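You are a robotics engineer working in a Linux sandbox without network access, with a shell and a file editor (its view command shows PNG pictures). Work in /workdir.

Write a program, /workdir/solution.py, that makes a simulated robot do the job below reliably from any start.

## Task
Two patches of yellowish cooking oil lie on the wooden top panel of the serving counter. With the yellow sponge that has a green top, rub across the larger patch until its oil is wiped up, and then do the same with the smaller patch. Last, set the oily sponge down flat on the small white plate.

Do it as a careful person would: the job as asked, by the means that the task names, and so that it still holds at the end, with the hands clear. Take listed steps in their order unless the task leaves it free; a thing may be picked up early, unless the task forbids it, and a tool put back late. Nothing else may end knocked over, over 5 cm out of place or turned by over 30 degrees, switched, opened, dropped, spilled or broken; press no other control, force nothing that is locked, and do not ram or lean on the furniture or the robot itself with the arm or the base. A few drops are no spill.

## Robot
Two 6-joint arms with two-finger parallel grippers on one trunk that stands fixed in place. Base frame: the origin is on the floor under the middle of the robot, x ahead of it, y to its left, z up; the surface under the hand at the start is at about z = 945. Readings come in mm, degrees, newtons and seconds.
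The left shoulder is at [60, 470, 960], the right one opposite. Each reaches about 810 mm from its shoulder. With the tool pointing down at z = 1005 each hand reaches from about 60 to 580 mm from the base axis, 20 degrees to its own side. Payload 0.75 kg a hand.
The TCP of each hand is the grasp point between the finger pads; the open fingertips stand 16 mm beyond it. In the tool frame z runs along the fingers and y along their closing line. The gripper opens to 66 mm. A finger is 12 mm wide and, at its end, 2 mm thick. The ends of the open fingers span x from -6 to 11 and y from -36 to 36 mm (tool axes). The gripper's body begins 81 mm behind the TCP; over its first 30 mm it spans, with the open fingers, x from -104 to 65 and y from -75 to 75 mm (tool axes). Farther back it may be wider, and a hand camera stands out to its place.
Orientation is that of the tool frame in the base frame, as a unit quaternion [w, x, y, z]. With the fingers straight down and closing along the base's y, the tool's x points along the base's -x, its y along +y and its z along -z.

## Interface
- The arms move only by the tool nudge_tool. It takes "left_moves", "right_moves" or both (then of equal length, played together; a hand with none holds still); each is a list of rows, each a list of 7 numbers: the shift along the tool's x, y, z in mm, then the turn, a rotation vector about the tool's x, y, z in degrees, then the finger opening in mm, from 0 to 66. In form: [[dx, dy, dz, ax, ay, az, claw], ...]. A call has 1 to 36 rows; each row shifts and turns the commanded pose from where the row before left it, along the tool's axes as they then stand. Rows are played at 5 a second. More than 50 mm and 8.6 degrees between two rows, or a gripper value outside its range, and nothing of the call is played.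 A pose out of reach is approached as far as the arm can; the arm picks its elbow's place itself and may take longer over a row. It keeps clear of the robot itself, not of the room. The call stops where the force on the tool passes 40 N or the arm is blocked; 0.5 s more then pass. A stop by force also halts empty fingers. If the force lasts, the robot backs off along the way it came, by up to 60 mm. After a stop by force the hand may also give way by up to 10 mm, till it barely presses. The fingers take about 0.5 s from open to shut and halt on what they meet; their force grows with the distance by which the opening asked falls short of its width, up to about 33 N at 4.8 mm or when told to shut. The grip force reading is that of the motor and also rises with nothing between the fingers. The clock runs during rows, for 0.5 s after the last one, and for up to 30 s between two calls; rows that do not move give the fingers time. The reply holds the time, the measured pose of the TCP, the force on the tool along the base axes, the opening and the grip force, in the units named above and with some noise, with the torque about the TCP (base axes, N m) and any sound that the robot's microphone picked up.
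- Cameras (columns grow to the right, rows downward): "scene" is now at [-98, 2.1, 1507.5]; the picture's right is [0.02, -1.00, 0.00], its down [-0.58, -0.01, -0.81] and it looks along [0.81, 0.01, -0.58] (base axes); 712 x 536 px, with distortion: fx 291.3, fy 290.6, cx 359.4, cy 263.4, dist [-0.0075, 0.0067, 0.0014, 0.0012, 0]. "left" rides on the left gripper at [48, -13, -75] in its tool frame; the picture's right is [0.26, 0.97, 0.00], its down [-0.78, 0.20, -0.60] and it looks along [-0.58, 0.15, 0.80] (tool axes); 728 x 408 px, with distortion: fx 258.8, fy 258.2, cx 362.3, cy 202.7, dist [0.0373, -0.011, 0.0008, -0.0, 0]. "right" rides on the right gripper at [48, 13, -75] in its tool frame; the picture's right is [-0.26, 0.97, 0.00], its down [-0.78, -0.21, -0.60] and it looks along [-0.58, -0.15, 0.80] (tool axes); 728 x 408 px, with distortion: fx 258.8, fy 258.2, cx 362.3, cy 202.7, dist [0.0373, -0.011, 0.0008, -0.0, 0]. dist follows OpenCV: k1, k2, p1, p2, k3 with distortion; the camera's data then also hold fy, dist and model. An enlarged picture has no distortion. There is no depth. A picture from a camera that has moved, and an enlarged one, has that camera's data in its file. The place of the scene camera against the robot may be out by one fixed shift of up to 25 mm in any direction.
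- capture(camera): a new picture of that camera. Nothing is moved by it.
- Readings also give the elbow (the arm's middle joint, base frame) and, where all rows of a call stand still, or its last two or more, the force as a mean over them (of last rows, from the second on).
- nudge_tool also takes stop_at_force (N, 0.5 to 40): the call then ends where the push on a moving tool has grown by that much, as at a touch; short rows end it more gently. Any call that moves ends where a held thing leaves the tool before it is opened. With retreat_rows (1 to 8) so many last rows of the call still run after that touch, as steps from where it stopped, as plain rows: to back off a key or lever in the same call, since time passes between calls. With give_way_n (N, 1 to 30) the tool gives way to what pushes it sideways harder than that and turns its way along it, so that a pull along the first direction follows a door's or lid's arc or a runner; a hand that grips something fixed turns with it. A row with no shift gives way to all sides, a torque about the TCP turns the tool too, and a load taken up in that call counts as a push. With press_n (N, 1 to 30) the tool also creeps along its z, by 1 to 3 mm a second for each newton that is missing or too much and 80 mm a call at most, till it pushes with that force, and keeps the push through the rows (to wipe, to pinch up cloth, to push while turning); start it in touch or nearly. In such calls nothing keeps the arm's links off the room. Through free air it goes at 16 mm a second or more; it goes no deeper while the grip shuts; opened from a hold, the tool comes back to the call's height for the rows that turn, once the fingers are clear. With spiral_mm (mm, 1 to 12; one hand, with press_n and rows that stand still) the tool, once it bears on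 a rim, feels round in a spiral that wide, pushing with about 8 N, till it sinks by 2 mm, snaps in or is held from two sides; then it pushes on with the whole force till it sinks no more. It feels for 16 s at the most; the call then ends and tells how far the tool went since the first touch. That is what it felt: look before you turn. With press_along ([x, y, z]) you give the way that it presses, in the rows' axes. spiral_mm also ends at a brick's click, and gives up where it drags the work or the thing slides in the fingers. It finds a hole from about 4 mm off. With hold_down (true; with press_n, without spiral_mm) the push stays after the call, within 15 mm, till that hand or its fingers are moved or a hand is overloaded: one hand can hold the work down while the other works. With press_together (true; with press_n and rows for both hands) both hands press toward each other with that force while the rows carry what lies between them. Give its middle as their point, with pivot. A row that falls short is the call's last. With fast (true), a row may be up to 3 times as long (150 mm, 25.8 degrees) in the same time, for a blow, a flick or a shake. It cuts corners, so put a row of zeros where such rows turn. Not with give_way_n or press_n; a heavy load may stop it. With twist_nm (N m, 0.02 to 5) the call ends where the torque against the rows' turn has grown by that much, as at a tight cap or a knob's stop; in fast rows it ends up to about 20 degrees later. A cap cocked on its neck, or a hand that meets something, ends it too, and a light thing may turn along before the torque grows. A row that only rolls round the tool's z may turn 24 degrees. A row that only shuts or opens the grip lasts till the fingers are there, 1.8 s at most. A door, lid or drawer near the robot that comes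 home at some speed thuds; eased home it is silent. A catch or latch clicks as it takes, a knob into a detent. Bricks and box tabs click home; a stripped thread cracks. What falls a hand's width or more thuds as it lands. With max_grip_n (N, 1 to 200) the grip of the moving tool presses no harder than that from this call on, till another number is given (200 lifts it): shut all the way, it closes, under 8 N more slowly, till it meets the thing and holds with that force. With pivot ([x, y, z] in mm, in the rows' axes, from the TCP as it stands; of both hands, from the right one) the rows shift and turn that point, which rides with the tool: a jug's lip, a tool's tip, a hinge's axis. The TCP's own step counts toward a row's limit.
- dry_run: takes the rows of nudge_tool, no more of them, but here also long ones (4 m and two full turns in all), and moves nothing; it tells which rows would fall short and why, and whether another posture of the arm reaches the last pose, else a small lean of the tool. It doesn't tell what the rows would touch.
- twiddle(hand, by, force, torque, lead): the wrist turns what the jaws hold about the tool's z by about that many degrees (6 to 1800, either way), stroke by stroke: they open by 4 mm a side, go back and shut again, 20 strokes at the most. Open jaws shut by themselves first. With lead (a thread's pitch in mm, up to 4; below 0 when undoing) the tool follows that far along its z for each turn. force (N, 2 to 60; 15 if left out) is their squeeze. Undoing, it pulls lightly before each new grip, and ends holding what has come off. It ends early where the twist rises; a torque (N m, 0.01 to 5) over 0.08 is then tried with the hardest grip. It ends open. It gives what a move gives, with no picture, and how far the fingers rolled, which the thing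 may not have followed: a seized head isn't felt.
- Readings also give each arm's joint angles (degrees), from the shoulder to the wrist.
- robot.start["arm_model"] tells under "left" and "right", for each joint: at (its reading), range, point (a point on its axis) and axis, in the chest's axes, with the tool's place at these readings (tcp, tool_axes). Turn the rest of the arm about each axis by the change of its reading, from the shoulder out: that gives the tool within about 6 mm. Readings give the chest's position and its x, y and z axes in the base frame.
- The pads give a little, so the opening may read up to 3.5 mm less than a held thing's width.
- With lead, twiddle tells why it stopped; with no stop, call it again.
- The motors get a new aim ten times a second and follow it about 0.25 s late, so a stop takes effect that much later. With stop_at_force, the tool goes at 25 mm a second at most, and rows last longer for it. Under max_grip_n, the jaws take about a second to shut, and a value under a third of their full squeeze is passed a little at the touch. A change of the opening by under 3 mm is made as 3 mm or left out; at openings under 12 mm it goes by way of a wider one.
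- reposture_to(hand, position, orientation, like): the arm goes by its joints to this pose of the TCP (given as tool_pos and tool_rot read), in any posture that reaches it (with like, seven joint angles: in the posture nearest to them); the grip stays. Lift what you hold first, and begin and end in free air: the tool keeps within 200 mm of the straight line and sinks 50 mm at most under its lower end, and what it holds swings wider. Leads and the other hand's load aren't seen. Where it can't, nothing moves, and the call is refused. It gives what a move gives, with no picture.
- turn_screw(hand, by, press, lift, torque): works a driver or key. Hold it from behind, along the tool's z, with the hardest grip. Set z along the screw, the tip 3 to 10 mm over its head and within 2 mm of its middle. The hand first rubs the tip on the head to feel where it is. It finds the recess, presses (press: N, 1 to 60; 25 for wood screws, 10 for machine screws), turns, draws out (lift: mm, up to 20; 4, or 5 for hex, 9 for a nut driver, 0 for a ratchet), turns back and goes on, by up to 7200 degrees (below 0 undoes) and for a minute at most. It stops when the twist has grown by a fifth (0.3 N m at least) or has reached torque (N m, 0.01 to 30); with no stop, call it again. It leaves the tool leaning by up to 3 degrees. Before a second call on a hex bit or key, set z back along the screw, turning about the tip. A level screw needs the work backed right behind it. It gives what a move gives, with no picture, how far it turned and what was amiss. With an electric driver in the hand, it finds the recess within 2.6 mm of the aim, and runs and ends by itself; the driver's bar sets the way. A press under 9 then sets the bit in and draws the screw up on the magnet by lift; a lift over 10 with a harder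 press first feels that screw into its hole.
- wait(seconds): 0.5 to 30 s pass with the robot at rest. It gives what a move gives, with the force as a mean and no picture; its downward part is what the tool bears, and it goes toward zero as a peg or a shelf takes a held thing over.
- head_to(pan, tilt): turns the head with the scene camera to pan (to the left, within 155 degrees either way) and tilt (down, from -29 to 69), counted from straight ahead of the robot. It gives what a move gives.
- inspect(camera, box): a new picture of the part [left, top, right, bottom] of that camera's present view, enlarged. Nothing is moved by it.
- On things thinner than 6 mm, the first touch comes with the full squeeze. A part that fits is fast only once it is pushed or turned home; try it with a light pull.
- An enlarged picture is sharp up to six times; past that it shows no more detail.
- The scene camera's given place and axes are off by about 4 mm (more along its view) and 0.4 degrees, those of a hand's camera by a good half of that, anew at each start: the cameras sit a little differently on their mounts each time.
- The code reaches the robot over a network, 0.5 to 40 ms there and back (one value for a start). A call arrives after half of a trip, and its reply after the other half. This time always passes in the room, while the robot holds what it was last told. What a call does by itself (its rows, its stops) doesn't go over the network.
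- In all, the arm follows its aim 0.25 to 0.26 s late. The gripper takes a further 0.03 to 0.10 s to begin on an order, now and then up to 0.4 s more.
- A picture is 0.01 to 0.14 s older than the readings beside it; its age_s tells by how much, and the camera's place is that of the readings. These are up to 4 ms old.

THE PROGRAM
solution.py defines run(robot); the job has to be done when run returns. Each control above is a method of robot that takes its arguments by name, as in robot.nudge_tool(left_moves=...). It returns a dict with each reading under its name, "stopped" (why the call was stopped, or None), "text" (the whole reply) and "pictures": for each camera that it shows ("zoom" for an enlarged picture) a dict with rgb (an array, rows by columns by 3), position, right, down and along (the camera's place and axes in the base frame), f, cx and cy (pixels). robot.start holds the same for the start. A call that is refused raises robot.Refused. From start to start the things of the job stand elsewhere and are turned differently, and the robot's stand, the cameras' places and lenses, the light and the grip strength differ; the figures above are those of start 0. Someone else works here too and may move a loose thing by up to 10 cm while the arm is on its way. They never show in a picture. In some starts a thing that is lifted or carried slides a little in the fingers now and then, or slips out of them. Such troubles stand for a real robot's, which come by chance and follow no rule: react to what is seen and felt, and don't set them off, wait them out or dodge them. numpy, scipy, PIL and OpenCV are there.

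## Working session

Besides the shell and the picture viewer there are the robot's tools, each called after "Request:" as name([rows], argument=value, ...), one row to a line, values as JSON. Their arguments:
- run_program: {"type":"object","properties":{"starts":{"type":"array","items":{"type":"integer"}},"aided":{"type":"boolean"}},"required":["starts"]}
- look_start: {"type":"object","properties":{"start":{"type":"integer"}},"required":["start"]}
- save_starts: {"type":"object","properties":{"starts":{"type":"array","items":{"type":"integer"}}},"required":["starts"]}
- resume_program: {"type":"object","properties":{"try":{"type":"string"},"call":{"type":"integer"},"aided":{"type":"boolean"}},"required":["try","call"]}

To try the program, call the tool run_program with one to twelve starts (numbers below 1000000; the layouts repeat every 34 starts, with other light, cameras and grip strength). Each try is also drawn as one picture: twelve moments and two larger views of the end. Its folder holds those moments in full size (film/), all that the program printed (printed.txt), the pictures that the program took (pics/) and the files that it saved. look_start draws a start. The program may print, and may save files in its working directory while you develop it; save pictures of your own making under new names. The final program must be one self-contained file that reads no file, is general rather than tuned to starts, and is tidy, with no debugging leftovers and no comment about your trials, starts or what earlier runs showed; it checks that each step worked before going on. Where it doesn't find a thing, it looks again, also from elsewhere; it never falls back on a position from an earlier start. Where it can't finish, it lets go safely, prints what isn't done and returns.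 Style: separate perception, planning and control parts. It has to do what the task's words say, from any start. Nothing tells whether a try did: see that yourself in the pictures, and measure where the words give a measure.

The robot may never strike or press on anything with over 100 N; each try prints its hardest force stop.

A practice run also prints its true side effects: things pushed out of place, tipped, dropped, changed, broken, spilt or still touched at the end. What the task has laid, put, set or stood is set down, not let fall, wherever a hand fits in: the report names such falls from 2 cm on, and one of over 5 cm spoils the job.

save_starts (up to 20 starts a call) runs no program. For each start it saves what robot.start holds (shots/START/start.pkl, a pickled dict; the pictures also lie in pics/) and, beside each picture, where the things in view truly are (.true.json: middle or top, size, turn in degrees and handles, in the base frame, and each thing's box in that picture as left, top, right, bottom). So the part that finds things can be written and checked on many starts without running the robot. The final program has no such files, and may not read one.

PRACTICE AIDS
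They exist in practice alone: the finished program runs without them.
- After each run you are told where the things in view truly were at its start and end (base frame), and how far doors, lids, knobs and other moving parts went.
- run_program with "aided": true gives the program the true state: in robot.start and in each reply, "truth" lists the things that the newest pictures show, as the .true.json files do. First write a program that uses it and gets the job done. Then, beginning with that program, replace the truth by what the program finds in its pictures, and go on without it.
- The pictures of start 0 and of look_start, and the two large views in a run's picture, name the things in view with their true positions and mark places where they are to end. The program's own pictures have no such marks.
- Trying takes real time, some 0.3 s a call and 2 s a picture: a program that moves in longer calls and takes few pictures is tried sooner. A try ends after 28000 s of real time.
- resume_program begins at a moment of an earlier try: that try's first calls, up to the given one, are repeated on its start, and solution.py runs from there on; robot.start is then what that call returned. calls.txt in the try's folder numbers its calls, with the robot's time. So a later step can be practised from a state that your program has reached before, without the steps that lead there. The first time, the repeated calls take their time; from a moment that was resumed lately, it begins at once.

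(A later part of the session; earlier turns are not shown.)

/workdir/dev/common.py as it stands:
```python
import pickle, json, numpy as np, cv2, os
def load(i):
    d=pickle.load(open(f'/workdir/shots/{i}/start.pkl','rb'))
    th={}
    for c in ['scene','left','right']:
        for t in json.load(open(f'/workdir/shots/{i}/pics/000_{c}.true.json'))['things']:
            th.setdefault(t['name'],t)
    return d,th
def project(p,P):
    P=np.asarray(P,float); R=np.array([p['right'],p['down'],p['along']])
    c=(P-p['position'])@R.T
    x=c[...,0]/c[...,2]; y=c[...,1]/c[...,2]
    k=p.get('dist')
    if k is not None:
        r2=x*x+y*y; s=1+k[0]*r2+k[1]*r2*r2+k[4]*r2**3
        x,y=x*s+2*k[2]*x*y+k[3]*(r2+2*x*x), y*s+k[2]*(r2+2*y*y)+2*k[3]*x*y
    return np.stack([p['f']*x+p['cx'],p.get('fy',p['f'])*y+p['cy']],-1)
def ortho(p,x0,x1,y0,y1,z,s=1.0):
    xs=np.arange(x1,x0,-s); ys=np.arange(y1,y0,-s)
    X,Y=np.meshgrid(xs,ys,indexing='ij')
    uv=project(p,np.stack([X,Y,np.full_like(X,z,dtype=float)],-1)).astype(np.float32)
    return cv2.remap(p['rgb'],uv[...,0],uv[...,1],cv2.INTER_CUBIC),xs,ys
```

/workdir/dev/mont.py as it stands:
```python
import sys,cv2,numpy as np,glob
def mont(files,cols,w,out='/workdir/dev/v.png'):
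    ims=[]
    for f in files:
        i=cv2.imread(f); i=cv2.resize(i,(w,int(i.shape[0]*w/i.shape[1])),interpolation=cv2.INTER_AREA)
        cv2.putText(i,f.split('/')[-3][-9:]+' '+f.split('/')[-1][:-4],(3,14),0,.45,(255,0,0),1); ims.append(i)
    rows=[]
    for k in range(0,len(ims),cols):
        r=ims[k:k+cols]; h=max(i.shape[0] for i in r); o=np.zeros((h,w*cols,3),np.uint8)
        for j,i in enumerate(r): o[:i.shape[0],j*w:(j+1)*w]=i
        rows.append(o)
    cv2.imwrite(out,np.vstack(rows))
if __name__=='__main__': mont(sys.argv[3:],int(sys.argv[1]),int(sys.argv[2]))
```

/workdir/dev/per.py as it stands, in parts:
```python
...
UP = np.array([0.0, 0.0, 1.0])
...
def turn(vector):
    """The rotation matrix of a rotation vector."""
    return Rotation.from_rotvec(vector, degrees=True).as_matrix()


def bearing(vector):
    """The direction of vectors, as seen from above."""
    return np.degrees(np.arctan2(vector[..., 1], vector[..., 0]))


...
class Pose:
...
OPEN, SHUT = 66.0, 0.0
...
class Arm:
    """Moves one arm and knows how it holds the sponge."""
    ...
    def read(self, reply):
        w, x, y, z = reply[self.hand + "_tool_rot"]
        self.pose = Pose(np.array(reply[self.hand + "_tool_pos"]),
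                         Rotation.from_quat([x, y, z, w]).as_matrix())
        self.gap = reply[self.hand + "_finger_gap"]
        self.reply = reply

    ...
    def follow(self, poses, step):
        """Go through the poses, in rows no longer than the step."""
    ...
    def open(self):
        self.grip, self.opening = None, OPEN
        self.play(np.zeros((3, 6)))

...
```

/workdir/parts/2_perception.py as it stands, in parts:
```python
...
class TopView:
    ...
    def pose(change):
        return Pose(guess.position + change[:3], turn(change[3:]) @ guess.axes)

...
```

View /workdir/dev/v.png

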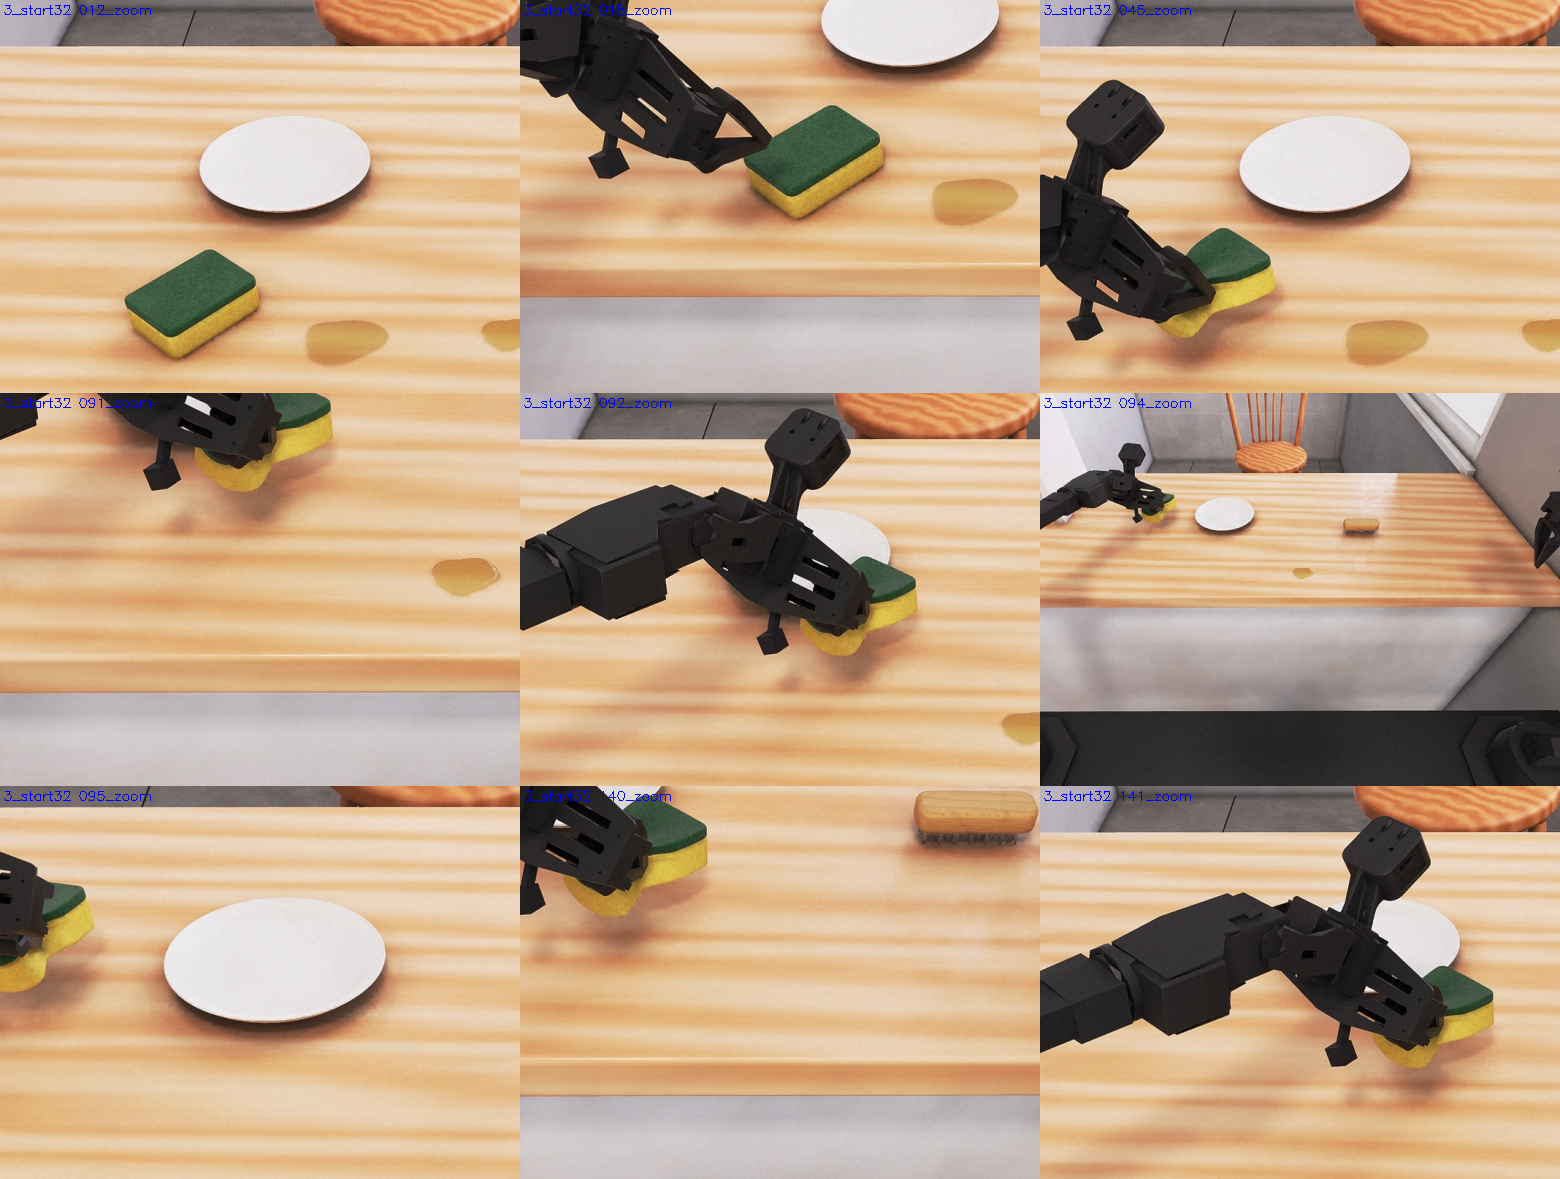

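```bash
cd /workdir; cat exp.sh; cat build.sh; awk '$2>414 && $2<448' runs/013_start16/calls.txt | tr '\n' ';'; echo; awk '$2>100 && $2<118' runs/013_start32/calls.txt | tr '\n' ';'; ls dev; cat dev/t5.py
```

```text
cd /workdir; cat parts/1_geometry.py parts/2_perception.py parts/3_planning.py parts/4_control.py | sed '/^def run(robot)/,$d' | cat - $1 > solution.py
cd /workdir; cat parts/1_geometry.py parts/2_perception.py parts/3_planning.py parts/4_control.py > solution.py; cp solution.py dev/per.py
239 414.4 s nudge_tool;240 415.7 s nudge_tool;241 416.8 s nudge_tool;242 417.9 s nudge_tool;243 417.9 s inspect;244 418.0 s inspect;245 421.1 s nudge_tool;246 421.1 s inspect;247 422.3 s nudge_tool;248 423.4 s nudge_tool;249 425.3 s nudge_tool;250 425.3 s inspect;251 425.4 s inspect;252 427.0 s nudge_tool;253 428.1 s nudge_tool;254 429.2 s nudge_tool;255 429.3 s inspect;256 430.2 s nudge_tool;257 430.2 s inspect;258 431.6 s nudge_tool;259 433.3 s nudge_tool;260 435.2 s nudge_tool;261 437.1 s nudge_tool;262 437.1 s inspect;263 437.1 s inspect;264 438.1 s nudge_tool;265 439.0 s nudge_tool;266 439.9 s nudge_tool;267 441.2 s nudge_tool;268 441.2 s capture;269 442.2 s nudge_tool;270 442.2 s capture;271 443.1 s nudge_tool;272 443.1 s capture;273 444.1 s nudge_tool;274 444.1 s capture;275 445.0 s nudge_tool;276 445.0 s capture;277 445.9 s nudge_tool;278 445.9 s capture;279 446.9 s nudge_tool;280 446.9 s capture;281 447.9 s nudge_tool;282 447.9 s capture;
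76 100.4 s nudge_tool;77 100.4 s inspect;78 100.5 s inspect;79 103.5 s nudge_tool;80 103.6 s inspect;81 103.7 s inspect;82 107.8 s nudge_tool;83 109.1 s nudge_tool;84 110.3 s nudge_tool;85 112.2 s nudge_tool;86 114.2 s nudge_tool;87 116.1 s nudge_tool;a1.py
a2.py
a3.py
a4.py
a5.py
a6.py
common.py
e1.py
e2.py
e3.py
layouts.pkl
lib.py
m0.png
m1.png
m2.png
m3.png
m4.png
mont.py
o.png
o0.png
o1.png
per.py
s1.py
s2.py
summ.py
t1.py
t10.py
t11.py
t2.py
t3.py
t4.py
t5.py
t6.py
t7.py
t8.py
t9.py
v.png
from t1 import *
import pickle
lay=pickle.load(open('layouts.pkl','rb'))
np.set_printoptions(precision=0,suppress=True,linewidth=200)
eye=np.array([-110,0,1485.])
for i in range(34):
    d,th=load(i); L=lay[i]; z=np.array([1,1,0]); Z=945*UP
    reaches={h:Reach(d['arm_model'][h],np.array(d['chest position'])) for h in HANDS}
    big,small,pl=(L[k]*z+Z for k in('big','small','plate'))
    X,Y=np.meshgrid(np.arange(180,860,8.),np.arange(-520,420,8.),indexing='ij'); P=np.c_[X.ravel(),Y.ravel(),np.full(X.size,945.)]
    f0=FreeCounter(P,P[:,0]-(big[0]-105)).without(np.array(th['nail brush']['centre']),50); free=f0.without(pl,85).without(big,45).without(small,35)
    goals=[Goal(big,(-16,16)),Goal(small,(-16,16)),Goal(pl+6*UP,(-8,))]
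    t=time.time(); sp=Pose.level(L['sponge']*z+Z,L['yaw']); k=plan_pick(reaches,sp,goals,free,.9,None); g,h=k.grip,k.heading; t=time.time()-t
    txt=f'{i} {g.hand} {g.tilt:.0f} h{h:.0f} s{reaches[g.hand].pick_strain(g,sp.position,h):.2f}'
    if k.for_relay:
        c,p,hh=plan_relay(reaches,g,sp.position,goals,free); sp=Pose.level(p,hh); k=plan_pick(reaches,sp,goals,free,1.9,None); g,h=k.grip,k.heading
        txt+=f' -> {p[:2]} {hh:.0f} {g.hand} {g.tilt:.0f} h{h:.0f} s{reaches[g.hand].pick_strain(g,sp.position,h):.2f} {k.for_relay}'
    r=reaches[g.hand]; out=[]
    for c,rad in((big,105),(small,95),(pl,145)):
        a=plan_step_aside(r,g,c if rad<140 else small,eye,c,rad,f0); out.append((*(a-c)[:2].round().astype(int).tolist(),int(r.view_clearance(g,a[None],eye,c)[0])))
    print(txt,['%.2f'%r.goal_strain(g,x) for x in goals],out,f0.is_passable(small,pl),'%.1fs'%t)
```

```bash
cd /workdir; cat > dev/e4.py <<'EOF'
def run(robot):
    s = robot.start
    print({k: v for k, v in s.items() if k not in ("pictures", "truth", "arm_model", "text")})
    print([t for t in s.get("truth", [])])
    print("DBG" + " " * 3000)
EOF
sh exp.sh dev/e4.py; cd dev; python3 t5.py; python3 -c "
from common import load
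d,th=load(16); print(d['arm_model']['right'])"
```

```text
0 left 38 h6 s0.03 ['0.51', '0.50', '0.90'] [(121, -45, 107), (94, 84, 96), (-243, 115, 147)] True 2.1s
1 left 38 h4 s0.02 -> [316.   0.] -119 right 10 h61 s0.55 False ['0.00', '0.12', '0.07'] [(107, -62, 106), (96, -53, 96), (-149, -143, 147)] True 1.7s
2 left 45 h-79 s0.13 ['0.71', '0.92', '0.46'] [(126, -2, 111), (83, 95, 94), (103, 122, 149)] True 1.0s
3 right 20 h107 s0.90 ['0.00', '0.16', '0.29'] [(125, -9, 106), (98, -56, 96), (-187, -130, 146)] True 0.0s
4 left 38 h-42 s0.24 -> [316. -56.] -97 right 10 h83 s0.12 False ['0.00', '0.34', '0.54'] [(98, -74, 105), (79, -73, 95), (-224, -115, 145)] True 0.6s
5 left 38 h-67 s0.00 ['0.55', '0.24', '0.68'] [(119, -61, 111), (100, 68, 97), (-238, 104, 146)] True 0.0s
6 right 38 h55 s0.30 ['0.61', '0.86', '0.79'] [(123, 68, 105), (80, -83, 97), (-277, -200, 268)] True 2.7s
7 left 45 h11 s0.10 ['0.70', '0.98', '0.61'] [(127, 1, 111), (84, 106, 101), (64, 160, 151)] True 1.1s
8 right 20 h79 s0.06 ['0.00', '0.59', '0.49'] [(111, -51, 105), (92, -58, 96), (-218, -111, 145)] True 0.0s
9 right 20 h30 s0.43 ['0.00', '0.41', '0.35'] [(114, -36, 105), (95, -51, 97), (-180, -131, 148)] True 0.0s
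10 right 10 h-3 s0.95 ['0.00', '0.36', '0.53'] [(107, -61, 105), (96, -52, 95), (-207, -120, 145)] True 0.5s
11 right 38 h48 s0.27 ['0.53', '0.62', '0.77'] [(113, 54, 106), (110, 23, 95), (-278, -70, 150)] True 0.2s
12 left 30 h-18 s0.45 ['0.25', '0.03', '0.02'] [(119, -53, 106), (108, 52, 97), (-270, 62, 144)] True 0.0s
13 left 38 h-7 s0.00 -> [372.   0.] -99 right 30 h81 s0.01 False ['0.27', '0.60', '0.22'] [(115, 54, 105), (96, -41, 95), (-192, -151, 174)] True 1.0s
14 left 10 h-63 s0.00 -> [324. 104.] -115 right 38 h65 s0.14 False ['0.60', '0.69', '0.73'] [(122, 113, 111), (111, -22, 96), (-224, -239, 260)] True 1.6s
15 left 38 h12 s0.00 ['0.39', '0.85', '1.47'] [(108, 46, 106), (57, 119, 99), (-208, 143, 148)] True 1.1s
16 right 45 h8 s0.45 ['0.86', '0.95', '0.84'] [(127, 76, 109), (108, 5, 95), (-146, -205, 184)] True 1.9s
17 left 38 h-34 s0.81 ['0.52', '0.47', '0.29'] [(119, -49, 106), (100, 72, 95), (-200, 105, 145)] True 0.5s
18 right 20 h1 s0.77 ['0.00', '0.34', '0.00'] [(117, -26, 105), (82, -65, 94), (-132, -155, 147)] True 0.0s
19 right 38 h79 s0.74 ['0.60', '0.70', '0.40'] [(123, 113, 111), (112, -14, 94), (-243, -46, 146)] True 2.1s
20 right 30 h96 s0.13 ['0.23', '0.32', '0.04'] [(117, 41, 105), (114, 18, 98), (-190, -121, 145)] True 0.0s
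21 left 38 h-6 s0.01 ['0.50', '0.58', '0.27'] [(121, -32, 105), (94, 89, 98), (-232, 97, 147)] True 0.0s
22 left 38 h46 s0.67 ['0.52', '0.47', '0.20'] [(123, -44, 108), (104, 77, 100), (-266, 55, 144)] True 0.2s
23 left 45 h-10 s0.32 -> [428.  48.] -100 right 45 h80 s0.11 False ['0.88', '0.95', '0.88'] [(128, 92, 106), (109, 5, 94), (-226, -94, 144)] True 0.9s
24 left 38 h-123 s0.50 ['0.52', '0.48', '0.65'] [(122, -48, 106), (103, 73, 97), (-205, 130, 148)] True 0.8s
25 left 20 h-71 s0.00 -> [308.  56.] -115 right 30 h65 s0.02 False ['0.26', '0.76', '0.76'] [(111, 77, 106), (100, -50, 96), (-209, -210, 228)] True 1.8s
26 left 45 h17 s0.12 ['0.75', '0.55', '0.79'] [(120, -4, 112), (85, 85, 100), (-209, 110, 147)] True 0.5s
27 left 30 h-29 s0.00 -> [364.  24.] -97 right 30 h83 s0.16 False ['0.26', '0.52', '0.04'] [(117, 54, 106), (98, -41, 95), (-198, -112, 146)] True 1.1s
28 left 38 h13 s0.19 ['0.52', '0.45', '0.24'] [(121, -51, 105), (102, 70, 94), (-241, 92, 148)] True 0.0s
29 left 38 h-31 s0.05 -> [364.  -8.] -98 right 30 h82 s0.00 False ['0.25', '0.52', '0.76'] [(117, 43, 104), (106, -20, 95), (-181, -254, 252)] True 1.3s
30 right 38 h125 s0.97 ['0.61', '0.79', '0.39'] [(124, 120, 109), (81, -79, 94), (-238, -55, 145)] True 2.0s
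31 left 38 h-3 s0.22 ['0.61', '0.40', '0.69'] [(126, -80, 110), (115, 1, 94), (-293, 66, 146)] True 0.9s
32 left 45 h-42 s0.73 ['0.74', '0.63', '0.91'] [(115, -9, 106), (80, 88, 97), (-230, 94, 148)] True 0.6s
33 right 30 h68 s0.67 ['0.20', '0.27', '0.27'] [(125, 4, 108), (106, 61, 96), (-228, -99, 148)] True 0.0s
{'at': [49.76, 5.77, 0.0, 69.6, -0.03, 105.19, 49.63], 'range': [[-175.0, 175.0], [-104.0, 70.0], [0.0, 0.0], [2.0, 178.0], [-175.0, 175.0], [-105.0, 126.0], [-175.0, 175.0]], 'point': [[60.0, -470.0, -48.0], [60.0, -470.0, 0.0], [60.0, -470.0, 0.0], [117.8, -401.7, 292.5], [242.8, -254.0, 343.0], [305.3, -180.2, 368.2], [304.7, -181.0, 263.5]], 'axis': [[0.0, 0.0, 1.0], [-0.7633, 0.646, 0.0], [0.0, 0.0, 0.0], [-0.7633, 0.646, 0.0], [0.6251, 0.7386, 0.2525], [-0.7633, 0.6461, -0.0005], [-0.006, -0.0079, -1.0]], 'slides': [False, False, False, False, False, False, False], 'tcp': [304.2, -181.7, 168.5], 'tool_axes': [[-1.0, -0.0014, 0.0052], [-0.0014, 1.0, -0.0079], [-0.0052, -0.0079, -1.0]]}
```

Request:
resume_program(try="013_start16", call=249, aided=true)

```text
start 16: the program ran to its end; ended at 425 s after 0 calls; force stops 0; side effects: sponge is still touched; picture: runs/014_start16/film.png
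truly, at the start (base frame, mm): sponge middle [404.0, 41.0, 961.0]; small tea plate middle [614.0, 5.0, 955.0], turned -131.0 degrees; nail brush middle [600.0, -400.0, 962.0], turned -90.0 degrees
truly, at the end (base frame, mm): sponge middle [612.0, 14.0, 967.0]; small tea plate middle [614.0, 6.0, 955.0], turned -130.0 degrees; nail brush middle [600.0, -400.0, 962.0], turned -90.0 degrees
```

```bash
cd /workdir; cut -c1-1500 runs/014_start16/printed.txt; python3 dev/mont.py 2 700 runs/013_start16/pics/*zoom.png >/dev/null; ls runs/013_start16/pics | grep png | tail -60 | tr '\n' ' '
```

```text
{'stopped': None, 'time_s': 425.3, 'left_tool_pos': [288.7, 472.1, 1150.0], 'left_tool_rot': [0.002, -0.001, 1.0, -0.007], 'left_contact_force': [0.9, -0.1, -0.4], 'left_mean force': [-0.06, 0.04, 0.09], 'left_ft_torque': [0.02, 0.02, -0.02], 'left_finger_gap': 66.0, 'left_grip_force': 0.1, 'left_joint angles': [-1.2, -22.2, 0.0, 94.9, 0.8, 107.2, -0.9], 'left_elbow': [2.0, 469.0, 1260.0], 'right_tool_pos': [595.6, 5.1, 980.2], 'right_tool_rot': [0.36, -0.331, 0.862, 0.13], 'right_contact_force': [26.4, 21.9, 10.4], 'right_mean force': [26.1, 22.23, 9.65], 'right_ft_torque': [-0.31, 0.38, 0.01], 'right_finger_gap': 34.0, 'right_grip_force': 10.3, 'right_joint angles': [41.7, 53.4, 0.0, 30.8, -0.7, 50.8, -0.2], 'right_elbow': [265.9, -286.1, 1091.0], "right joints allow a turn about the tool's z of": [170.0, -170.0], 'chest position': [-0.1, -0.2, 960.2], 'chest axes': [[1.0, 0.0, 0.0001], [0.0, 1.0, 0.0], [-0.0001, 0.0, 1.0]], 'head pan, tilt': [-0.1, 48.1]}
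[{'name': 'sponge', 'centre': [612.0, 14.0, 967.0], 'corners': [[666.0, 18.0, 980.0], [627.0, 66.0, 980.0], [562.0, 8.0, 955.0], [596.0, -33.0, 955.0]], 'top_z': 984.0}, {'name': 'small tea plate', 'centre': [614.0, 6.0, 955.0], 'size': [170.0, 167.0, 20.0], 'yaw': -130.0, 'tilt': 0, 'foot_top_z': [945.0, 965.0]}, {'name': 'nail brush', 'centre': [600.0, -400.0, 962.0], 'size': [95.0, 36.0, 34.0], 'yaw': -90.0, 'tilt': 0, 'foot_top_z': [945.0, 979.0]}]
DBG                                                                                                                                                                                                                                                                                                                                                                                                                                                                                                                                                                                                                                                                                                                                                                                                                                                                                                                                                                                                                                                                                                                                                                                                                                                                                                                                                                                                                                                                                                                                                         
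294_zoom.png 296_zoom.png 301_zoom.png 302_zoom.png 308_right.png 310_right.png 312_right.png 314_right.png 316_right.png 318_right.png 320_right.png 322_right.png 324_right.png 326_right.png 328_right.png 330_right.png 332_right.png 334_right.png 336_right.png 338_right.png 340_right.png 342_right.png 344_right.png 346_right.png 348_right.png 350_right.png 352_right.png 355_right.png 357_right.png 359_right.png 361_right.png 363_right.png 365_right.png 367_right.png 369_right.png 371_right.png 373_right.png 375_right.png 377_right.png 379_right.png 381_right.png 383_right.png 385_right.png 387_right.png 389_right.png 391_right.png 393_right.png 395_right.png 397_right.png 399_right.png 404_zoom.png 405_zoom.png 408_scene.png 409_zoom.png 412_scene.png 413_zoom.png 416_scene.png 417_zoom.png 420_scene.png 421_zoom.png 
```

```bash
cd /workdir; P=runs/013_start16/pics; python3 dev/mont.py 3 560 $P/302_zoom.png $P/308_right.png $P/316_right.png $P/318_right.png $P/326_right.png $P/340_right.png $P/355_right.png $P/375_right.png $P/399_right.png; python3 - <<'EOF'
import json,glob,numpy as np
np.set_printoptions(precision=1,suppress=True,linewidth=200)
for f in sorted(glob.glob('/workdir/runs/013_start16/pics/3*_right.json'))[:30]:
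    p=json.load(open(f)); print(f[-14:],np.array(p['position']),np.array(p['along'])*57.3,np.array(p['right'])*57.3)
EOF
```

```text
308_right.json [ 519.5  -54.2 1002.4] [48.  30.  -8.9] [-28.7  48.7   9.4]
310_right.json [ 519.6  -54.2 1002.5] [48.  30.  -8.9] [-28.7  48.7   9.4]
312_right.json [ 520.6  -55.3 1002.5] [48.  30.1 -8.9] [-28.8  48.7   9.3]
314_right.json [ 522.4  -57.  1002.4] [48.  30.  -8.9] [-28.7  48.7   9.4]
316_right.json [ 522.8  -58.  1002.1] [47.9 30.  -9.2] [-28.7  48.7   9.4]
318_right.json [523.6 -60.3 999.1] [47.9 30.  -9.7] [-28.6  48.7   9.3]
320_right.json [523.9 -60.8 999.1] [47.9 30.  -9.7] [-28.7  48.7   9.3]
322_right.json [525.1 -62.3 999.1] [47.8 30.  -9.7] [-28.7  48.7   9.3]
324_right.json [523.7 -64.7 997.4] [ 47.6  30.1 -10.3] [-28.8  48.7   9. ]
326_right.json [523.7 -65.2 997.5] [ 47.6  30.1 -10.4] [-28.8  48.7   9.2]
328_right.json [526.  -67.6 997.6] [ 47.8  29.9 -10.4] [-28.5  48.8   9.3]
330_right.json [527.1 -69.4 997.9] [ 47.8  29.9 -10.4] [-28.5  48.8   9.3]
332_right.json [525.9 -72.1 998.2] [ 47.7  29.9 -10.8] [-28.5  48.8   9.3]
334_right.json [526.5 -73.7 998.6] [ 47.7  29.8 -10.8] [-28.4  48.9   9.3]
336_right.json [ 528.3  -75.5 1002.2] [ 47.7  29.9 -10.6] [-28.5  48.8   9.4]
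338_right.json [529.1 -76.5 998.2] [47.5 30.7 -9.3] [-29.4  48.3   9.2]
340_right.json [ 529.3  -76.8 1002. ] [47.7 30.6 -8.5] [-29.4  48.4   9.1]
342_right.json [ 529.2  -76.9 1002.1] [47.7 30.6 -8.4] [-29.4  48.4   9.1]
344_right.json [ 528.2  -77.7 1002.7] [47.5 30.7 -9. ] [-29.4  48.3   9.4]
346_right.json [ 529.5  -77.4 1001.3] [47.8 30.5 -8.4] [-29.2  48.4   9.3]
348_right.json [ 529.1  -77.4 1001.7] [47.7 30.6 -8.5] [-29.3  48.3   9.4]
350_right.json [ 529.1  -77.9 1005.6] [47.7 30.6 -8.6] [-29.4  48.3   9.3]
352_right.json [ 529.5  -77.5 1005.8] [47.7 30.7 -8.4] [-29.4  48.3   9.2]
355_right.json [ 529.6  -77.9 1001.8] [47.7 30.6 -8.4] [-29.4  48.3   9.2]
357_right.json [ 529.6  -78.  1001.8] [47.7 30.6 -8.4] [-29.4  48.3   9.2]
359_right.json [ 529.7  -78.3 1001.9] [47.9 30.4 -8.5] [-29.2  48.5   9.1]
361_right.json [ 529.   -79.2 1005.4] [47.4 30.9 -8.9] [-29.6  48.1   9.3]
363_right.json [ 530.   -79.4 1005.8] [47.7 30.5 -8.7] [-29.2  48.4   9.2]
365_right.json [ 530.5  -78.9 1000.4] [47.8 30.4 -8.4] [-29.2  48.5   9.2]
367_right.json [530.2 -79.5 999.4] [47.8 30.4 -8.6] [-29.2  48.4   9.1]
```

View /workdir/dev/v.png

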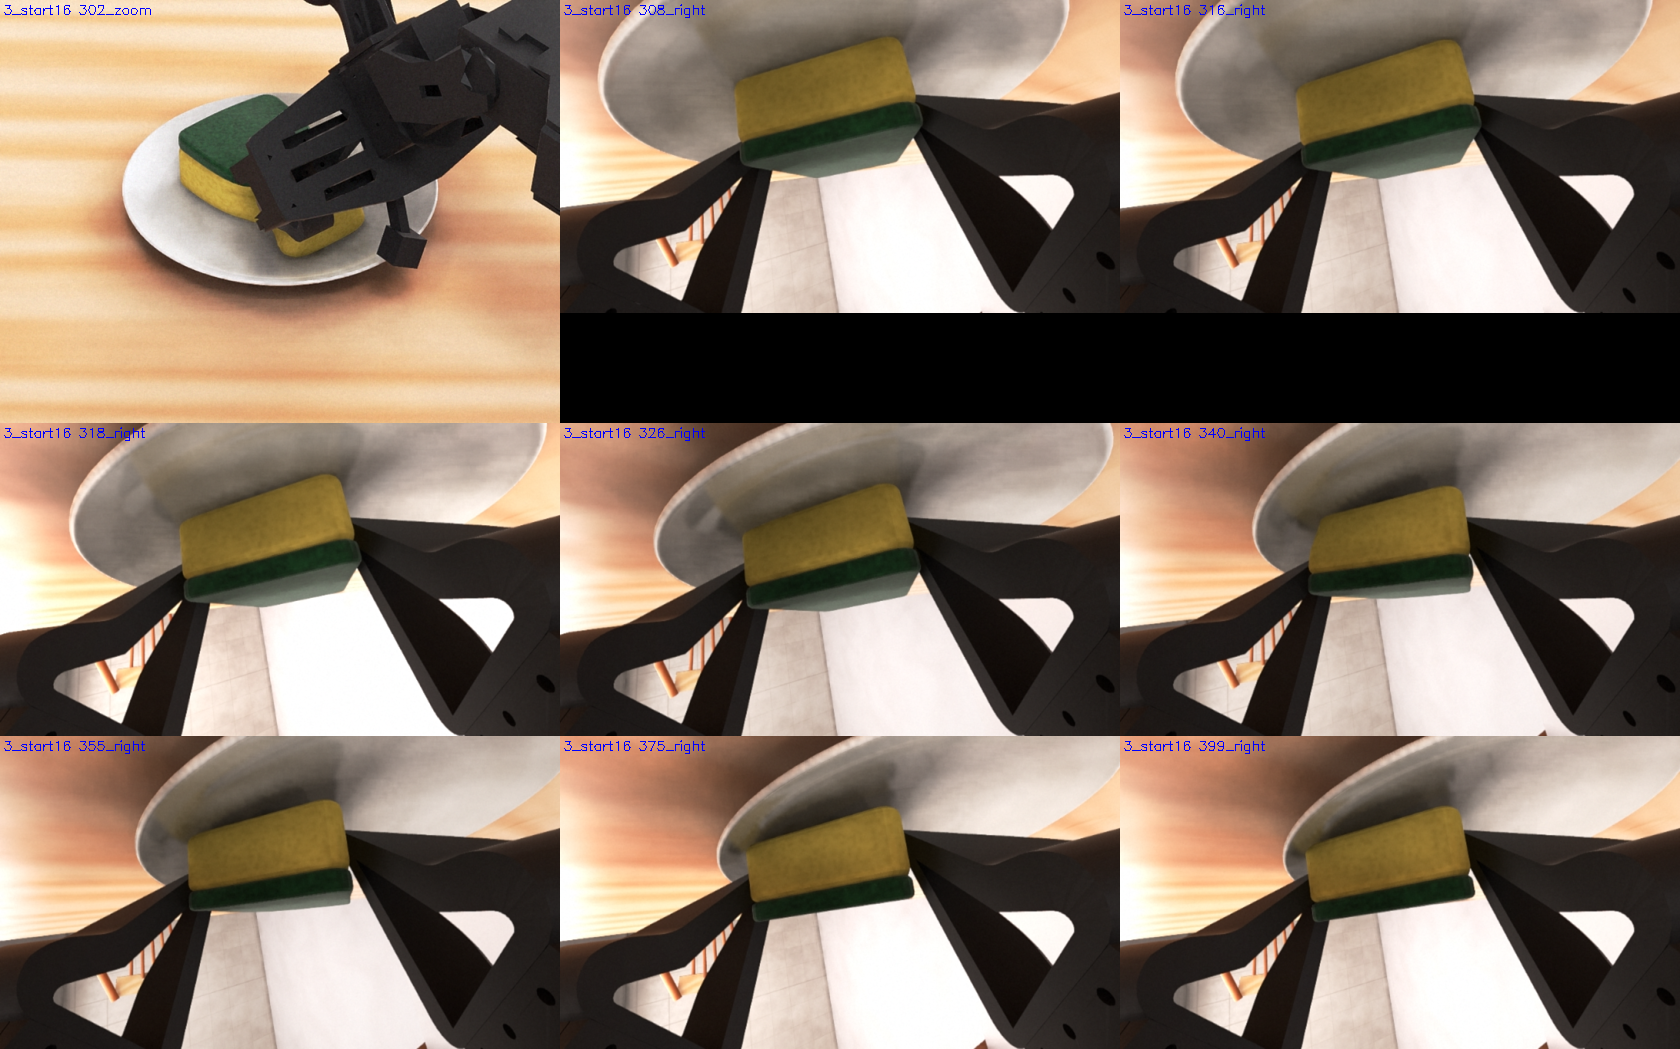

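```bash
cd /workdir; for s in 3 4 7 13 15 23; do echo == $s; grep -E "DBG  r|released|plan" runs/013_start$s/printed.txt | cut -c1-120 | sed 's/DBG//' | awk '/plan/{print substr($0,1,60); next}{print}' | head -48; done
```

```text
== 3
 plan Pick(grip=Grip(hand='right', tilt=20.0), heading=np.fl
 plan Pick(grip=Grip(hand='right', tilt=20.0), heading=np.fl
  r [0.9 1.7 0. ] [0. 0. 0.] [ 2.5 -1.5  0.8]
  r [ 0.4  1.2 -0.1] [-0.  -0.   0.3] [ 2.7 -1.2  1.3]
  r [ 0.5  1.2 -0. ] [-0.  -0.   0.6] [ 2.7 -0.5  1.7]
  r [0.5 1.7 0.2] [-0.  -0.1  0.9] [ 2.7 -0.2  1.9]
  r [0.4 6.1 0. ] [ 0.  -0.   0.9] [2.7 0.  1.9]
  r [0.6 6.2 0.1] [-0.1 -0.   3.2] [3.5 0.7 4.2]
  r [ 0.1 12.3  0.1] [0.1 0.  3.2] [3.6 0.6 4.1]
  r [ 0.3 13.6  0. ] [-0.   0.   3.7] [3.6 1.  4.6]
  r [ 0.8 19.3  0.6] [ 0.5 -0.3  2.8] [3.9 1.3 3.6]
  r [ 2.9 22.4  3.1] [6.4 0.  3.9] [9.8 1.  2.6]
  r [ 3.5 23.5  4.5] [9.2 0.1 2.9] [12.   0.6  0.8]
  r [-0.4  6.1  0.2] [0.1 0.  0.5] [ 0.4 -0.2  0.6]
  r [-0.4  6.3  0.5] [ 0.1 -0.   0.5] [0.4 0.1 0.6]
  r [-0.2 10.7  0.2] [0.1 0.  0.4] [0.3 0.2 0.5]
  r [-0.1 16.5  0.1] [0.1 0.1 0.5] [0.4 0.2 0.5]
  r [ 0.1 22.6  0.2] [0.2 0.  0.5] [0.4 0.1 0.5]
  r [ 0.1 28.6  0.1] [0.1 0.  0.5] [0.4 0.3 0.5]
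 183.2 released [ 555.4 -221.3 1006. ] F [-1.0, -0.3, -10.0] gap 66.0 [([573.0, -210.0, 967.0], 983.0)]
== 4
 plan Pick(grip=Grip(hand='left', tilt=45.0), heading=np.flo
 plan Pick(grip=Grip(hand='left', tilt=38.0), heading=np.flo
 plan Pick(grip=Grip(hand='left', tilt=38.0), heading=np.flo
  r [0.  2.8 0. ] [0. 0. 0.] [-0.4  1.  -0.2]
  r [-0.1  3.5 -0. ] [-0.   0.   1.6] [1.4 1.4 0.5]
  r [0.3 3.3 0.2] [ 0.  -0.   1.6] [1.8 1.8 0.2]
  r [0.2 8.7 0.4] [0.  0.  1.7] [1.8 1.7 0.3]
  r [-0.3 15.9  0.4] [0.  0.2 1.7] [1.8 1.4 0.4]
  r [-0.  20.4  0.7] [-0.   0.2  2. ] [2.1 1.5 0.6]
  r [-0.8 25.6  0.6] [0.  0.3 2. ] [2.1 1.5 0.5]
  r [ 0.6 30.9  0.7] [0.  0.3 2. ] [2.1 1.5 0.5]
 52.7 released [ 338.2    1.1 1004.6] F [-3.1, 0.0, -9.4] gap 66.0 [([331.0, -35.0, 961.0], 977.0)]
 plan Pick(grip=Grip(hand='right', tilt=20.0), heading=np.fl
 plan Pick(grip=Grip(hand='right', tilt=20.0), heading=np.fl
  r [0.1 3.6 0. ] [0. 0. 0.] [-0.2 -0.4 -0.1]
  r [-0.1  4.4 -0.1] [ 0.1 -0.   0. ] [-0.1  0.1 -0. ]
  r [-0.2  5.9 -0.1] [0.1 0.  0. ] [-0.   0.5 -0.1]
  r [-0.3  8.   0.1] [0.1 0.  0.2] [ 0.1  1.  -0. ]
  r [-0.5  9.8  0. ] [0.1 0.  0.1] [ 0.1  1.3 -0.1]
  r [-0.6 14.   0.1] [0.1 0.  0. ] [ 0.1  1.6 -0.2]
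  r [ 0.9 18.1  1.6] [2.5 0.8 0. ] [ 2.4  0.8 -0.9]
  r [ 1.1 18.4  2. ] [ 3.1  0.8 -0.2] [ 2.9  0.7 -1.5]
  r [ 2.3 19.9  5. ] [6.9 2.7 0.3] [ 6.6 -1.  -2.3]
  r [-0.5  8.3 -0.3] [ 0.1 -0.  -0.2] [-0.3 -0.5  0.1]
  r [-0.6 12.4 -0.3] [ 0.1  0.  -0.2] [-0.3 -0.6  0. ]
  r [-0.7 15.2 -0.2] [ 0.2 -0.  -0.1] [-0.1 -0.2  0.2]
  r [-0.4 20.2  0. ] [ 0.2  0.1 -0.6] [-0.2 -0.1 -0.3]
  r [ 1.3 23.2  2.2] [ 5.   0.5 -0.8] [ 4.3 -0.5 -2.1]
  r [ 1.7 23.8  2.8] [ 6.1  0.8 -0.9] [ 5.2 -0.8 -2.7]
  r [ 2.1 24.2  3.1] [ 7.2  0.8 -0.5] [ 6.4 -0.9 -2.7]
  r [ 3.7 26.   6.3] [11.1  2.3  0.8] [10.5 -2.4 -2.7]
  r [-0.8 16.6 -0.2] [-0.1  0.1  1.9] [ 0.4 -1.4  1.7]
  r [-0.8 16.2 -0.4] [-0.2  0.   2.2] [ 0.4 -1.   2.1]
  r [-0.5 16.3 -0.1] [-0.8  0.   2. ] [-0.2 -1.   2.1]
  r [-0.3 17.6  0. ] [-1.3 -0.1  4.3] [ 0.2 -0.3  4.4]
  r [ 0.2 21.2  0.2] [ 1.2 -0.1  4.3] [ 2.6 -0.1  3.5]
  r [-0.2 27.1 -0.3] [ 0.1 -0.1  4.6] [ 1.6 -0.   4.1]
 258.9 released [ 533.6 -238.8 1003.6] F [0.7, -0.1, -9.1] gap 66.0 [([555.0, -227.0, 967.0], 983.0)]
== 7
 plan Pick(grip=Grip(hand='left', tilt=50.0), heading=np.flo
 plan Pick(grip=Grip(hand='left', tilt=30.0), heading=np.flo
 plan Pick(grip=Grip(hand='left', tilt=50.0), heading=np.flo
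 plan Pick(grip=Grip(hand='left', tilt=30.0), heading=np.flo
  r [0.4 6.9 0. ] [0. 0. 0.] [ 0.3 -0.4 -1.2]
  r [ 0.   7.8 -0.2] [0.  0.  0.9] [ 1.2 -0.1 -0.4]
  r [-0.2  9.9 -0.5] [-0.   0.1  1.1] [ 1.6  0.  -0.3]
  r [ 0.  15.4 -0.5] [-0.   0.1  1.2] [ 1.7  0.  -0.1]
  r [-0.5 21.3 -0.5] [-0.1  0.2  1.3] [ 1.8 -0.  -0.1]
  r [ 0.2 26.5 -0.7] [-0.1  0.2  1.4] [ 1.8 -0.1  0. ]
  r [-0.2 32.7 -0.9] [-0.1  0.3  1.4] [ 1.8 -0.2  0.1]
 67.2 released [371.8 117.8 996.4] F [-0.6, -0.6, -8.0] gap 65.9 [([374.0, 98.0, 961.0], 977.0)]
 plan Pick(grip=Grip(hand='right', tilt=45.0), heading=np.fl
 plan Pick(grip=Grip(hand='left', tilt=50.0), heading=np.flo
 plan Pick(grip=Grip(hand='left', tilt=45.0), heading=np.flo
 plan Pick(grip=Grip(hand='left', tilt=45.0), heading=np.flo
  r [-0.4 -0.9  0. ] [0. 0. 0.] [-0.2  2.  -1.1]
  r [-1.  -8.2 -0.1] [-0.6  0.8 -1.9] [-1.9  2.  -2. ]
  r [-1.  -8.3 -0.1] [-0.6  0.8 -2.1] [-2.   2.  -2.1]
  r [-1.1 -8.7 -0. ] [-0.6  1.1 -2.2] [-1.9  1.8 -2. ]
  r [-0.5 -8.5 -0.1] [-0.5  0.9 -2.4] [-1.9  2.4 -2. ]
  r [-0.5 -8.1 -0.1] [-0.3  0.6 -3.5] [-2.6  3.2 -3. ]
  r [-1.1 -2.9  0.3] [-0.3  2.  -3.9] [-2.9  1.7 -3.4]
  r [-1.  -2.8 -0.1] [-0.6  1.5 -3.8] [-3.   2.3 -3.3]
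  r [-2.  -0.5  3.4] [-5.2  4.1 -4.1] [-6.5 -0.4 -0.3]
  r [-2.  -0.4  3.1] [-5.1  3.8 -4.3] [-6.7  0.1 -0.6]
  r [-2.  -0.5  3.4] [-5.2  4.1 -4.3] [-6.6 -0.2 -0.5]
  r [-2.  -0.6  3.9] [-5.3  4.5 -4.2] [-6.7 -0.6 -0.3]
  r [-0.2  8.7  1.4] [-0.7  3.8 -4. ] [-3.2 -0.2 -3.4]
  r [-0.2 14.8  1.4] [-0.3  3.9 -4.3] [-3.1 -0.3 -3.8]
  r [ 0.3 20.2  1.5] [-0.1  4.  -4.6] [-3.2 -0.4 -4.3]
  r [ 2.5 27.2  0.7] [ 2.1  3.3 -4.5] [-1.5  0.4 -5.7]
 278.9 released [ 571.1   46.6 1007.1] F [19.8, -18.3, 1.6] gap 65.5 [([601.0, 32.0, 969.0], 987.0)]
== 13
 plan Pick(grip=Grip(hand='left', tilt=38.0), heading=np.flo
 plan Pick(grip=Grip(hand='left', tilt=38.0), heading=np.flo
  r [-0.6  5.5  0. ] [0. 0. 0.] [-0.5 -1.7 -0.5]
  r [-0.3  5.4  0. ] [ 0.  -0.   1.4] [ 1.  -1.4  0.4]
  r [-0.   5.  -0.2] [0.  0.  1.7] [ 1.5 -1.   0.2]
  r [ 0.5  5.5 -0.2] [ 0.1 -0.   1.8] [ 2.  -0.6 -0. ]
  r [-0.  11.5 -0.1] [0.  0.1 1.8] [ 2.  -0.7 -0. ]
  r [-0.4 18.2 -0.1] [-0.1  0.3  1.8] [ 1.9 -0.9  0.1]
  r [ 0.2 23.4 -0. ] [-0.2  0.3  1.9] [ 1.9 -1.   0.2]
  r [-0.5 30.  -0.1] [-0.2  0.3  1.9] [ 1.9 -1.   0.2]
 51.0 released [367.1  25.6 997.5] F [-0.5, -1.1, -8.4] gap 65.8 [([367.0, -3.0, 961.0], 977.0)]
 plan Pick(grip=Grip(hand='right', tilt=30.0), heading=np.fl
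 plan Pick(grip=Grip(hand='right', tilt=30.0), heading=np.fl
  r [0.2 2.2 0. ] [0. 0. 0.] [ 0.1 -0.1 -0.2]
  r [0.3 1.4 0.1] [ 0.1 -0.   0. ] [ 0.1  0.5 -0.2]
  r [0.3 3.7 0.1] [ 0. -0.  0.] [ 0.1  1.1 -0.2]
  r [0.3 3.4 0. ] [0.1 0.  0. ] [ 0.1  1.6 -0.2]
  r [ 0.2  8.1 -0.2] [ 0.1 -0.  -0. ] [ 0.1  1.9 -0.2]
  r [ 0.1 14.2 -0. ] [ 0.  0. -0.] [ 0.1  1.7 -0.2]
  r [ 0.  19.5 -0.1] [ 0.   0.1 -0.1] [ 0.1  1.8 -0.3]
  r [-0.1 26.8 -0.1] [ 0.   0.1 -0. ] [ 0.1  1.7 -0.3]
  r [-0.1 31.9  0.1] [ 0.   0.1 -0. ] [ 0.1  1.7 -0.3]
 228.2 released [ 580.1 -189.3 1008.2] F [0.7, 0.8, -8.0] gap 66.0 [([601.0, -176.0, 967.0], 983.0)]
== 15
 plan Pick(grip=Grip(hand='left', tilt=45.0), heading=np.flo
 plan Pick(grip=Grip(hand='left', tilt=45.0), heading=np.flo
  r [-0.3  0.2  0. ] [0. 0. 0.] [-0.6  0.3 -0.7]
  r [-0.7  0.2 -0.1] [-0.1  0.   0.7] [ 0.2  0.3 -0.2]
  r [ 0.2  3.  -0.6] [-0.  -0.1  1.9] [1.4 0.6 0.2]
  r [-0.2  2.9 -0.2] [-0.5  0.2  0.4] [ 0.4  0.4 -0.9]
  r [-0.3  4.  -0.3] [-0.5  0.2  0.6] [ 1.   0.6 -1.1]
  r [ 0.3 11.6 -0.6] [-0.   0.2  1.9] [ 2.1  0.7 -0.4]
  r [ 0.8 15.4 -0.9] [-0.1  0.2  1.9] [ 2.4  0.8 -0.4]
  r [ 0.7 18.8 -0.6] [-0.2  0.3  1.8] [ 2.   0.6 -0.2]
  r [ 0.1 24.  -0.7] [-0.1  0.3  1.7] [ 1.9  0.5 -0.2]
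  r [-0.7 29.3 -0.8] [-0.2  0.4  1.7] [ 1.9  0.4 -0.2]
 247.7 released [467.2  93.9 996.3] F [9.2, -6.0, -4.3] gap 66.0 [([465.0, 57.0, 961.0], 977.0)]
 plan Pick(grip=Grip(hand='right', tilt=50.0), heading=np.fl
 plan Pick(grip=Grip(hand='right', tilt=50.0), heading=np.fl
  r [-0.4  6.4  0. ] [0. 0. 0.] [-0.5 -1.4  0.3]
  r [-1.4 -6.6  1. ] [0.1 1.2 0.3] [-0.2 -1.5  0.4]
  r [-0.7 -7.7  1.3] [0.1 1.  0. ] [-0.3 -1.1  0.1]
  r [ 3.5 -7.4  0.6] [0.3 1.3 1.8] [ 1.2 -1.1  1.2]
  r [-0.9 -1.2 -0.1] [ 0.2  0.3 -0.9] [-1.1  0.1 -0.4]
  r [-1.1 -1.2 -0.1] [ 0.1  0.3 -1. ] [-1.2  0.2 -0.4]
  r [-0.4 -0.9  0.2] [-0.   0.3 -0.9] [-1.1  0.1 -0.3]
  r [-0.2  5.4 -0.1] [-0.   0.4 -1.8] [-1.8 -0.1 -0.9]
  r [ 0.1 11.  -0.3] [ 0.1  0.5 -1.5] [-1.6 -0.2 -0.8]
  r [-0.2 17.  -0.7] [ 0.   0.3 -1.8] [-1.8  0.  -0.9]
  r [-0.1 23.1 -0.6] [-0.   0.4 -1.6] [-1.7 -0.1 -0.8]
  r [ 0.7 29.2 -1. ] [-0.1  0.5 -1.6] [-1.7 -0.3 -0.8]
 323.6 released [ 606.3  -60.7 1002.4] F [25.6, 18.1, 2.1] gap 65.6 [([642.0, -22.0, 967.0], 983.0)]
== 23
 plan Pick(grip=Grip(hand='left', tilt=45.0), heading=np.flo
 plan Pick(grip=Grip(hand='left', tilt=45.0), heading=np.flo
  r [-0.5  2.9  0. ] [0. 0. 0.] [ 0.1  2.3 -0.2]
  r [-0.4  2.8 -0. ] [ 0.  -0.1  1.7] [1.8 2.7 0.7]
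  r [ 0.4  4.7 -0.2] [0.2 0.  2.2] [2.6 3.1 0.8]
  r [0.2 4.3 0.3] [ 0.1 -0.   2. ] [2.8 3.4 0.4]
  r [0.7 8.8 0.4] [ 0.1 -0.   2.1] [2.9 3.4 0.3]
  r [ 0.5 15.8  0.3] [0.  0.2 2. ] [2.8 3.1 0.3]
  r [ 0.1 22.5  0.5] [-0.   0.3  1.8] [2.5 2.9 0.4]
  r [-0.3 27.4  0.7] [0.  0.4 1.7] [2.6 2.9 0.1]
 134.5 released [ 428.6   30.1 1003.9] F [0.5, -0.4, -8.2] gap 65.9 [([419.0, -14.0, 961.0], 977.0)]
 plan Pick(grip=Grip(hand='right', tilt=20.0), heading=np.fl
 plan Pick(grip=Grip(hand='right', tilt=45.0), heading=np.fl
 plan Pick(grip=Grip(hand='right', tilt=20.0), heading=np.fl
 plan Pick(grip=Grip(hand='right', tilt=45.0), heading=np.fl
  r [0.5 3.3 0. ] [0. 0. 0.] [-0.7  1.1 -0.4]
  r [ 0.4 -8.3  0.9] [ 0.8 -1.6  2.7] [1.7 4.  0.9]
  r [ 1.1 -5.2  0.2] [0.8 0.4 2.7] [1.7 2.3 0.8]
  r [ 1.6 -5.7  1.1] [0.4 0.8 1.2] [ 0.2  1.8 -0.1]
  r [ 0.2  1.3 -0.1] [0.4 0.2 2.3] [1.  2.5 0.8]
  r [-0.3  8.7  0. ] [0.3 0.3 1.9] [0.7 2.2 0.6]
  r [-0.5 14.3  0. ] [0.1 0.3 2.1] [0.7 2.3 0.8]
  r [-0.7 20.4 -0. ] [0.1 0.3 2. ] [0.6 2.2 0.7]
  r [-0.9 26.4 -0.1] [0.1 0.5 1.9] [0.5 2.2 0.6]
  r [-1.  26.4  0. ] [0.1 0.4 1.9] [0.6 2.2 0.6]
  r [ 0.  26.9  0.3] [0.1 0.4 1.9] [0.6 2.2 0.7]
  r [ 0.2 32.9  0.1] [0.1 0.5 1.8] [0.6 1.9 0.6]
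 459.1 released [ 657.8 -130.4 1009.7] F [29.5, 17.4, 5.3] gap 65.9 [([703.0, -113.0, 967.0], 983.0)]
```

```bash
cd /workdir; cat > dev/e4.py <<'EOF'
def run(robot):
    arm = Arm.__new__(Arm)
    arm.robot, arm.hand, arm.opening, arm.grip = robot, "left", SHUT, None
    arm.read(robot.start)
    def show():
        r = robot.capture(camera="scene")
        print(arm.pose.position.round(1), arm.reply["left_joint angles"], [(t["name"][:6], t["centre"], t.get("yaw"), [c[2] for c in t.get("corners", [])]) for t in r["truth"] if t["name"] != "nail brush"])
    show()
    start = arm.pose
    sh = np.array([60.0, 470.0, 960.0])
    goal = np.array([495.0, -25.0, start.position[2]])
    spin = bearing(goal - sh) - bearing(start.position - sh)
    last = start
    for k in range(1, 13):
        p = Pose(start.position + (goal - start.position) * k / 12, turn(spin * k / 12 * UP) @ start.axes)
        arm.pose = last
        arm.follow([p], 25.0)
        last = p
        show()
    print("DBG" + " " * 3000)
EOF
sh exp.sh dev/e4.py
```

```text
(no output)
```

Request:
resume_program(try="013_start32", call=81, aided=true)

```text
start 32: the program ran to its end; ended at 118 s after 25 calls; force stops 0; side effects: spare plate was pushed out of place; sponge is still touched; picture: runs/015_start32/film.png
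truly, at the start (base frame, mm): sponge middle [503.0, 188.0, 961.0]; small tea plate middle [714.0, 130.0, 955.0], turned -125.0 degrees; nail brush middle [650.0, -250.0, 962.0], turned -90.0 degrees
truly, at the end (base frame, mm): sponge middle [502.0, -43.0, 989.0]; small tea plate middle [723.0, 82.0, 955.0], turned -84.0 degrees; nail brush middle [650.0, -250.0, 962.0], turned -90.0 degrees
```

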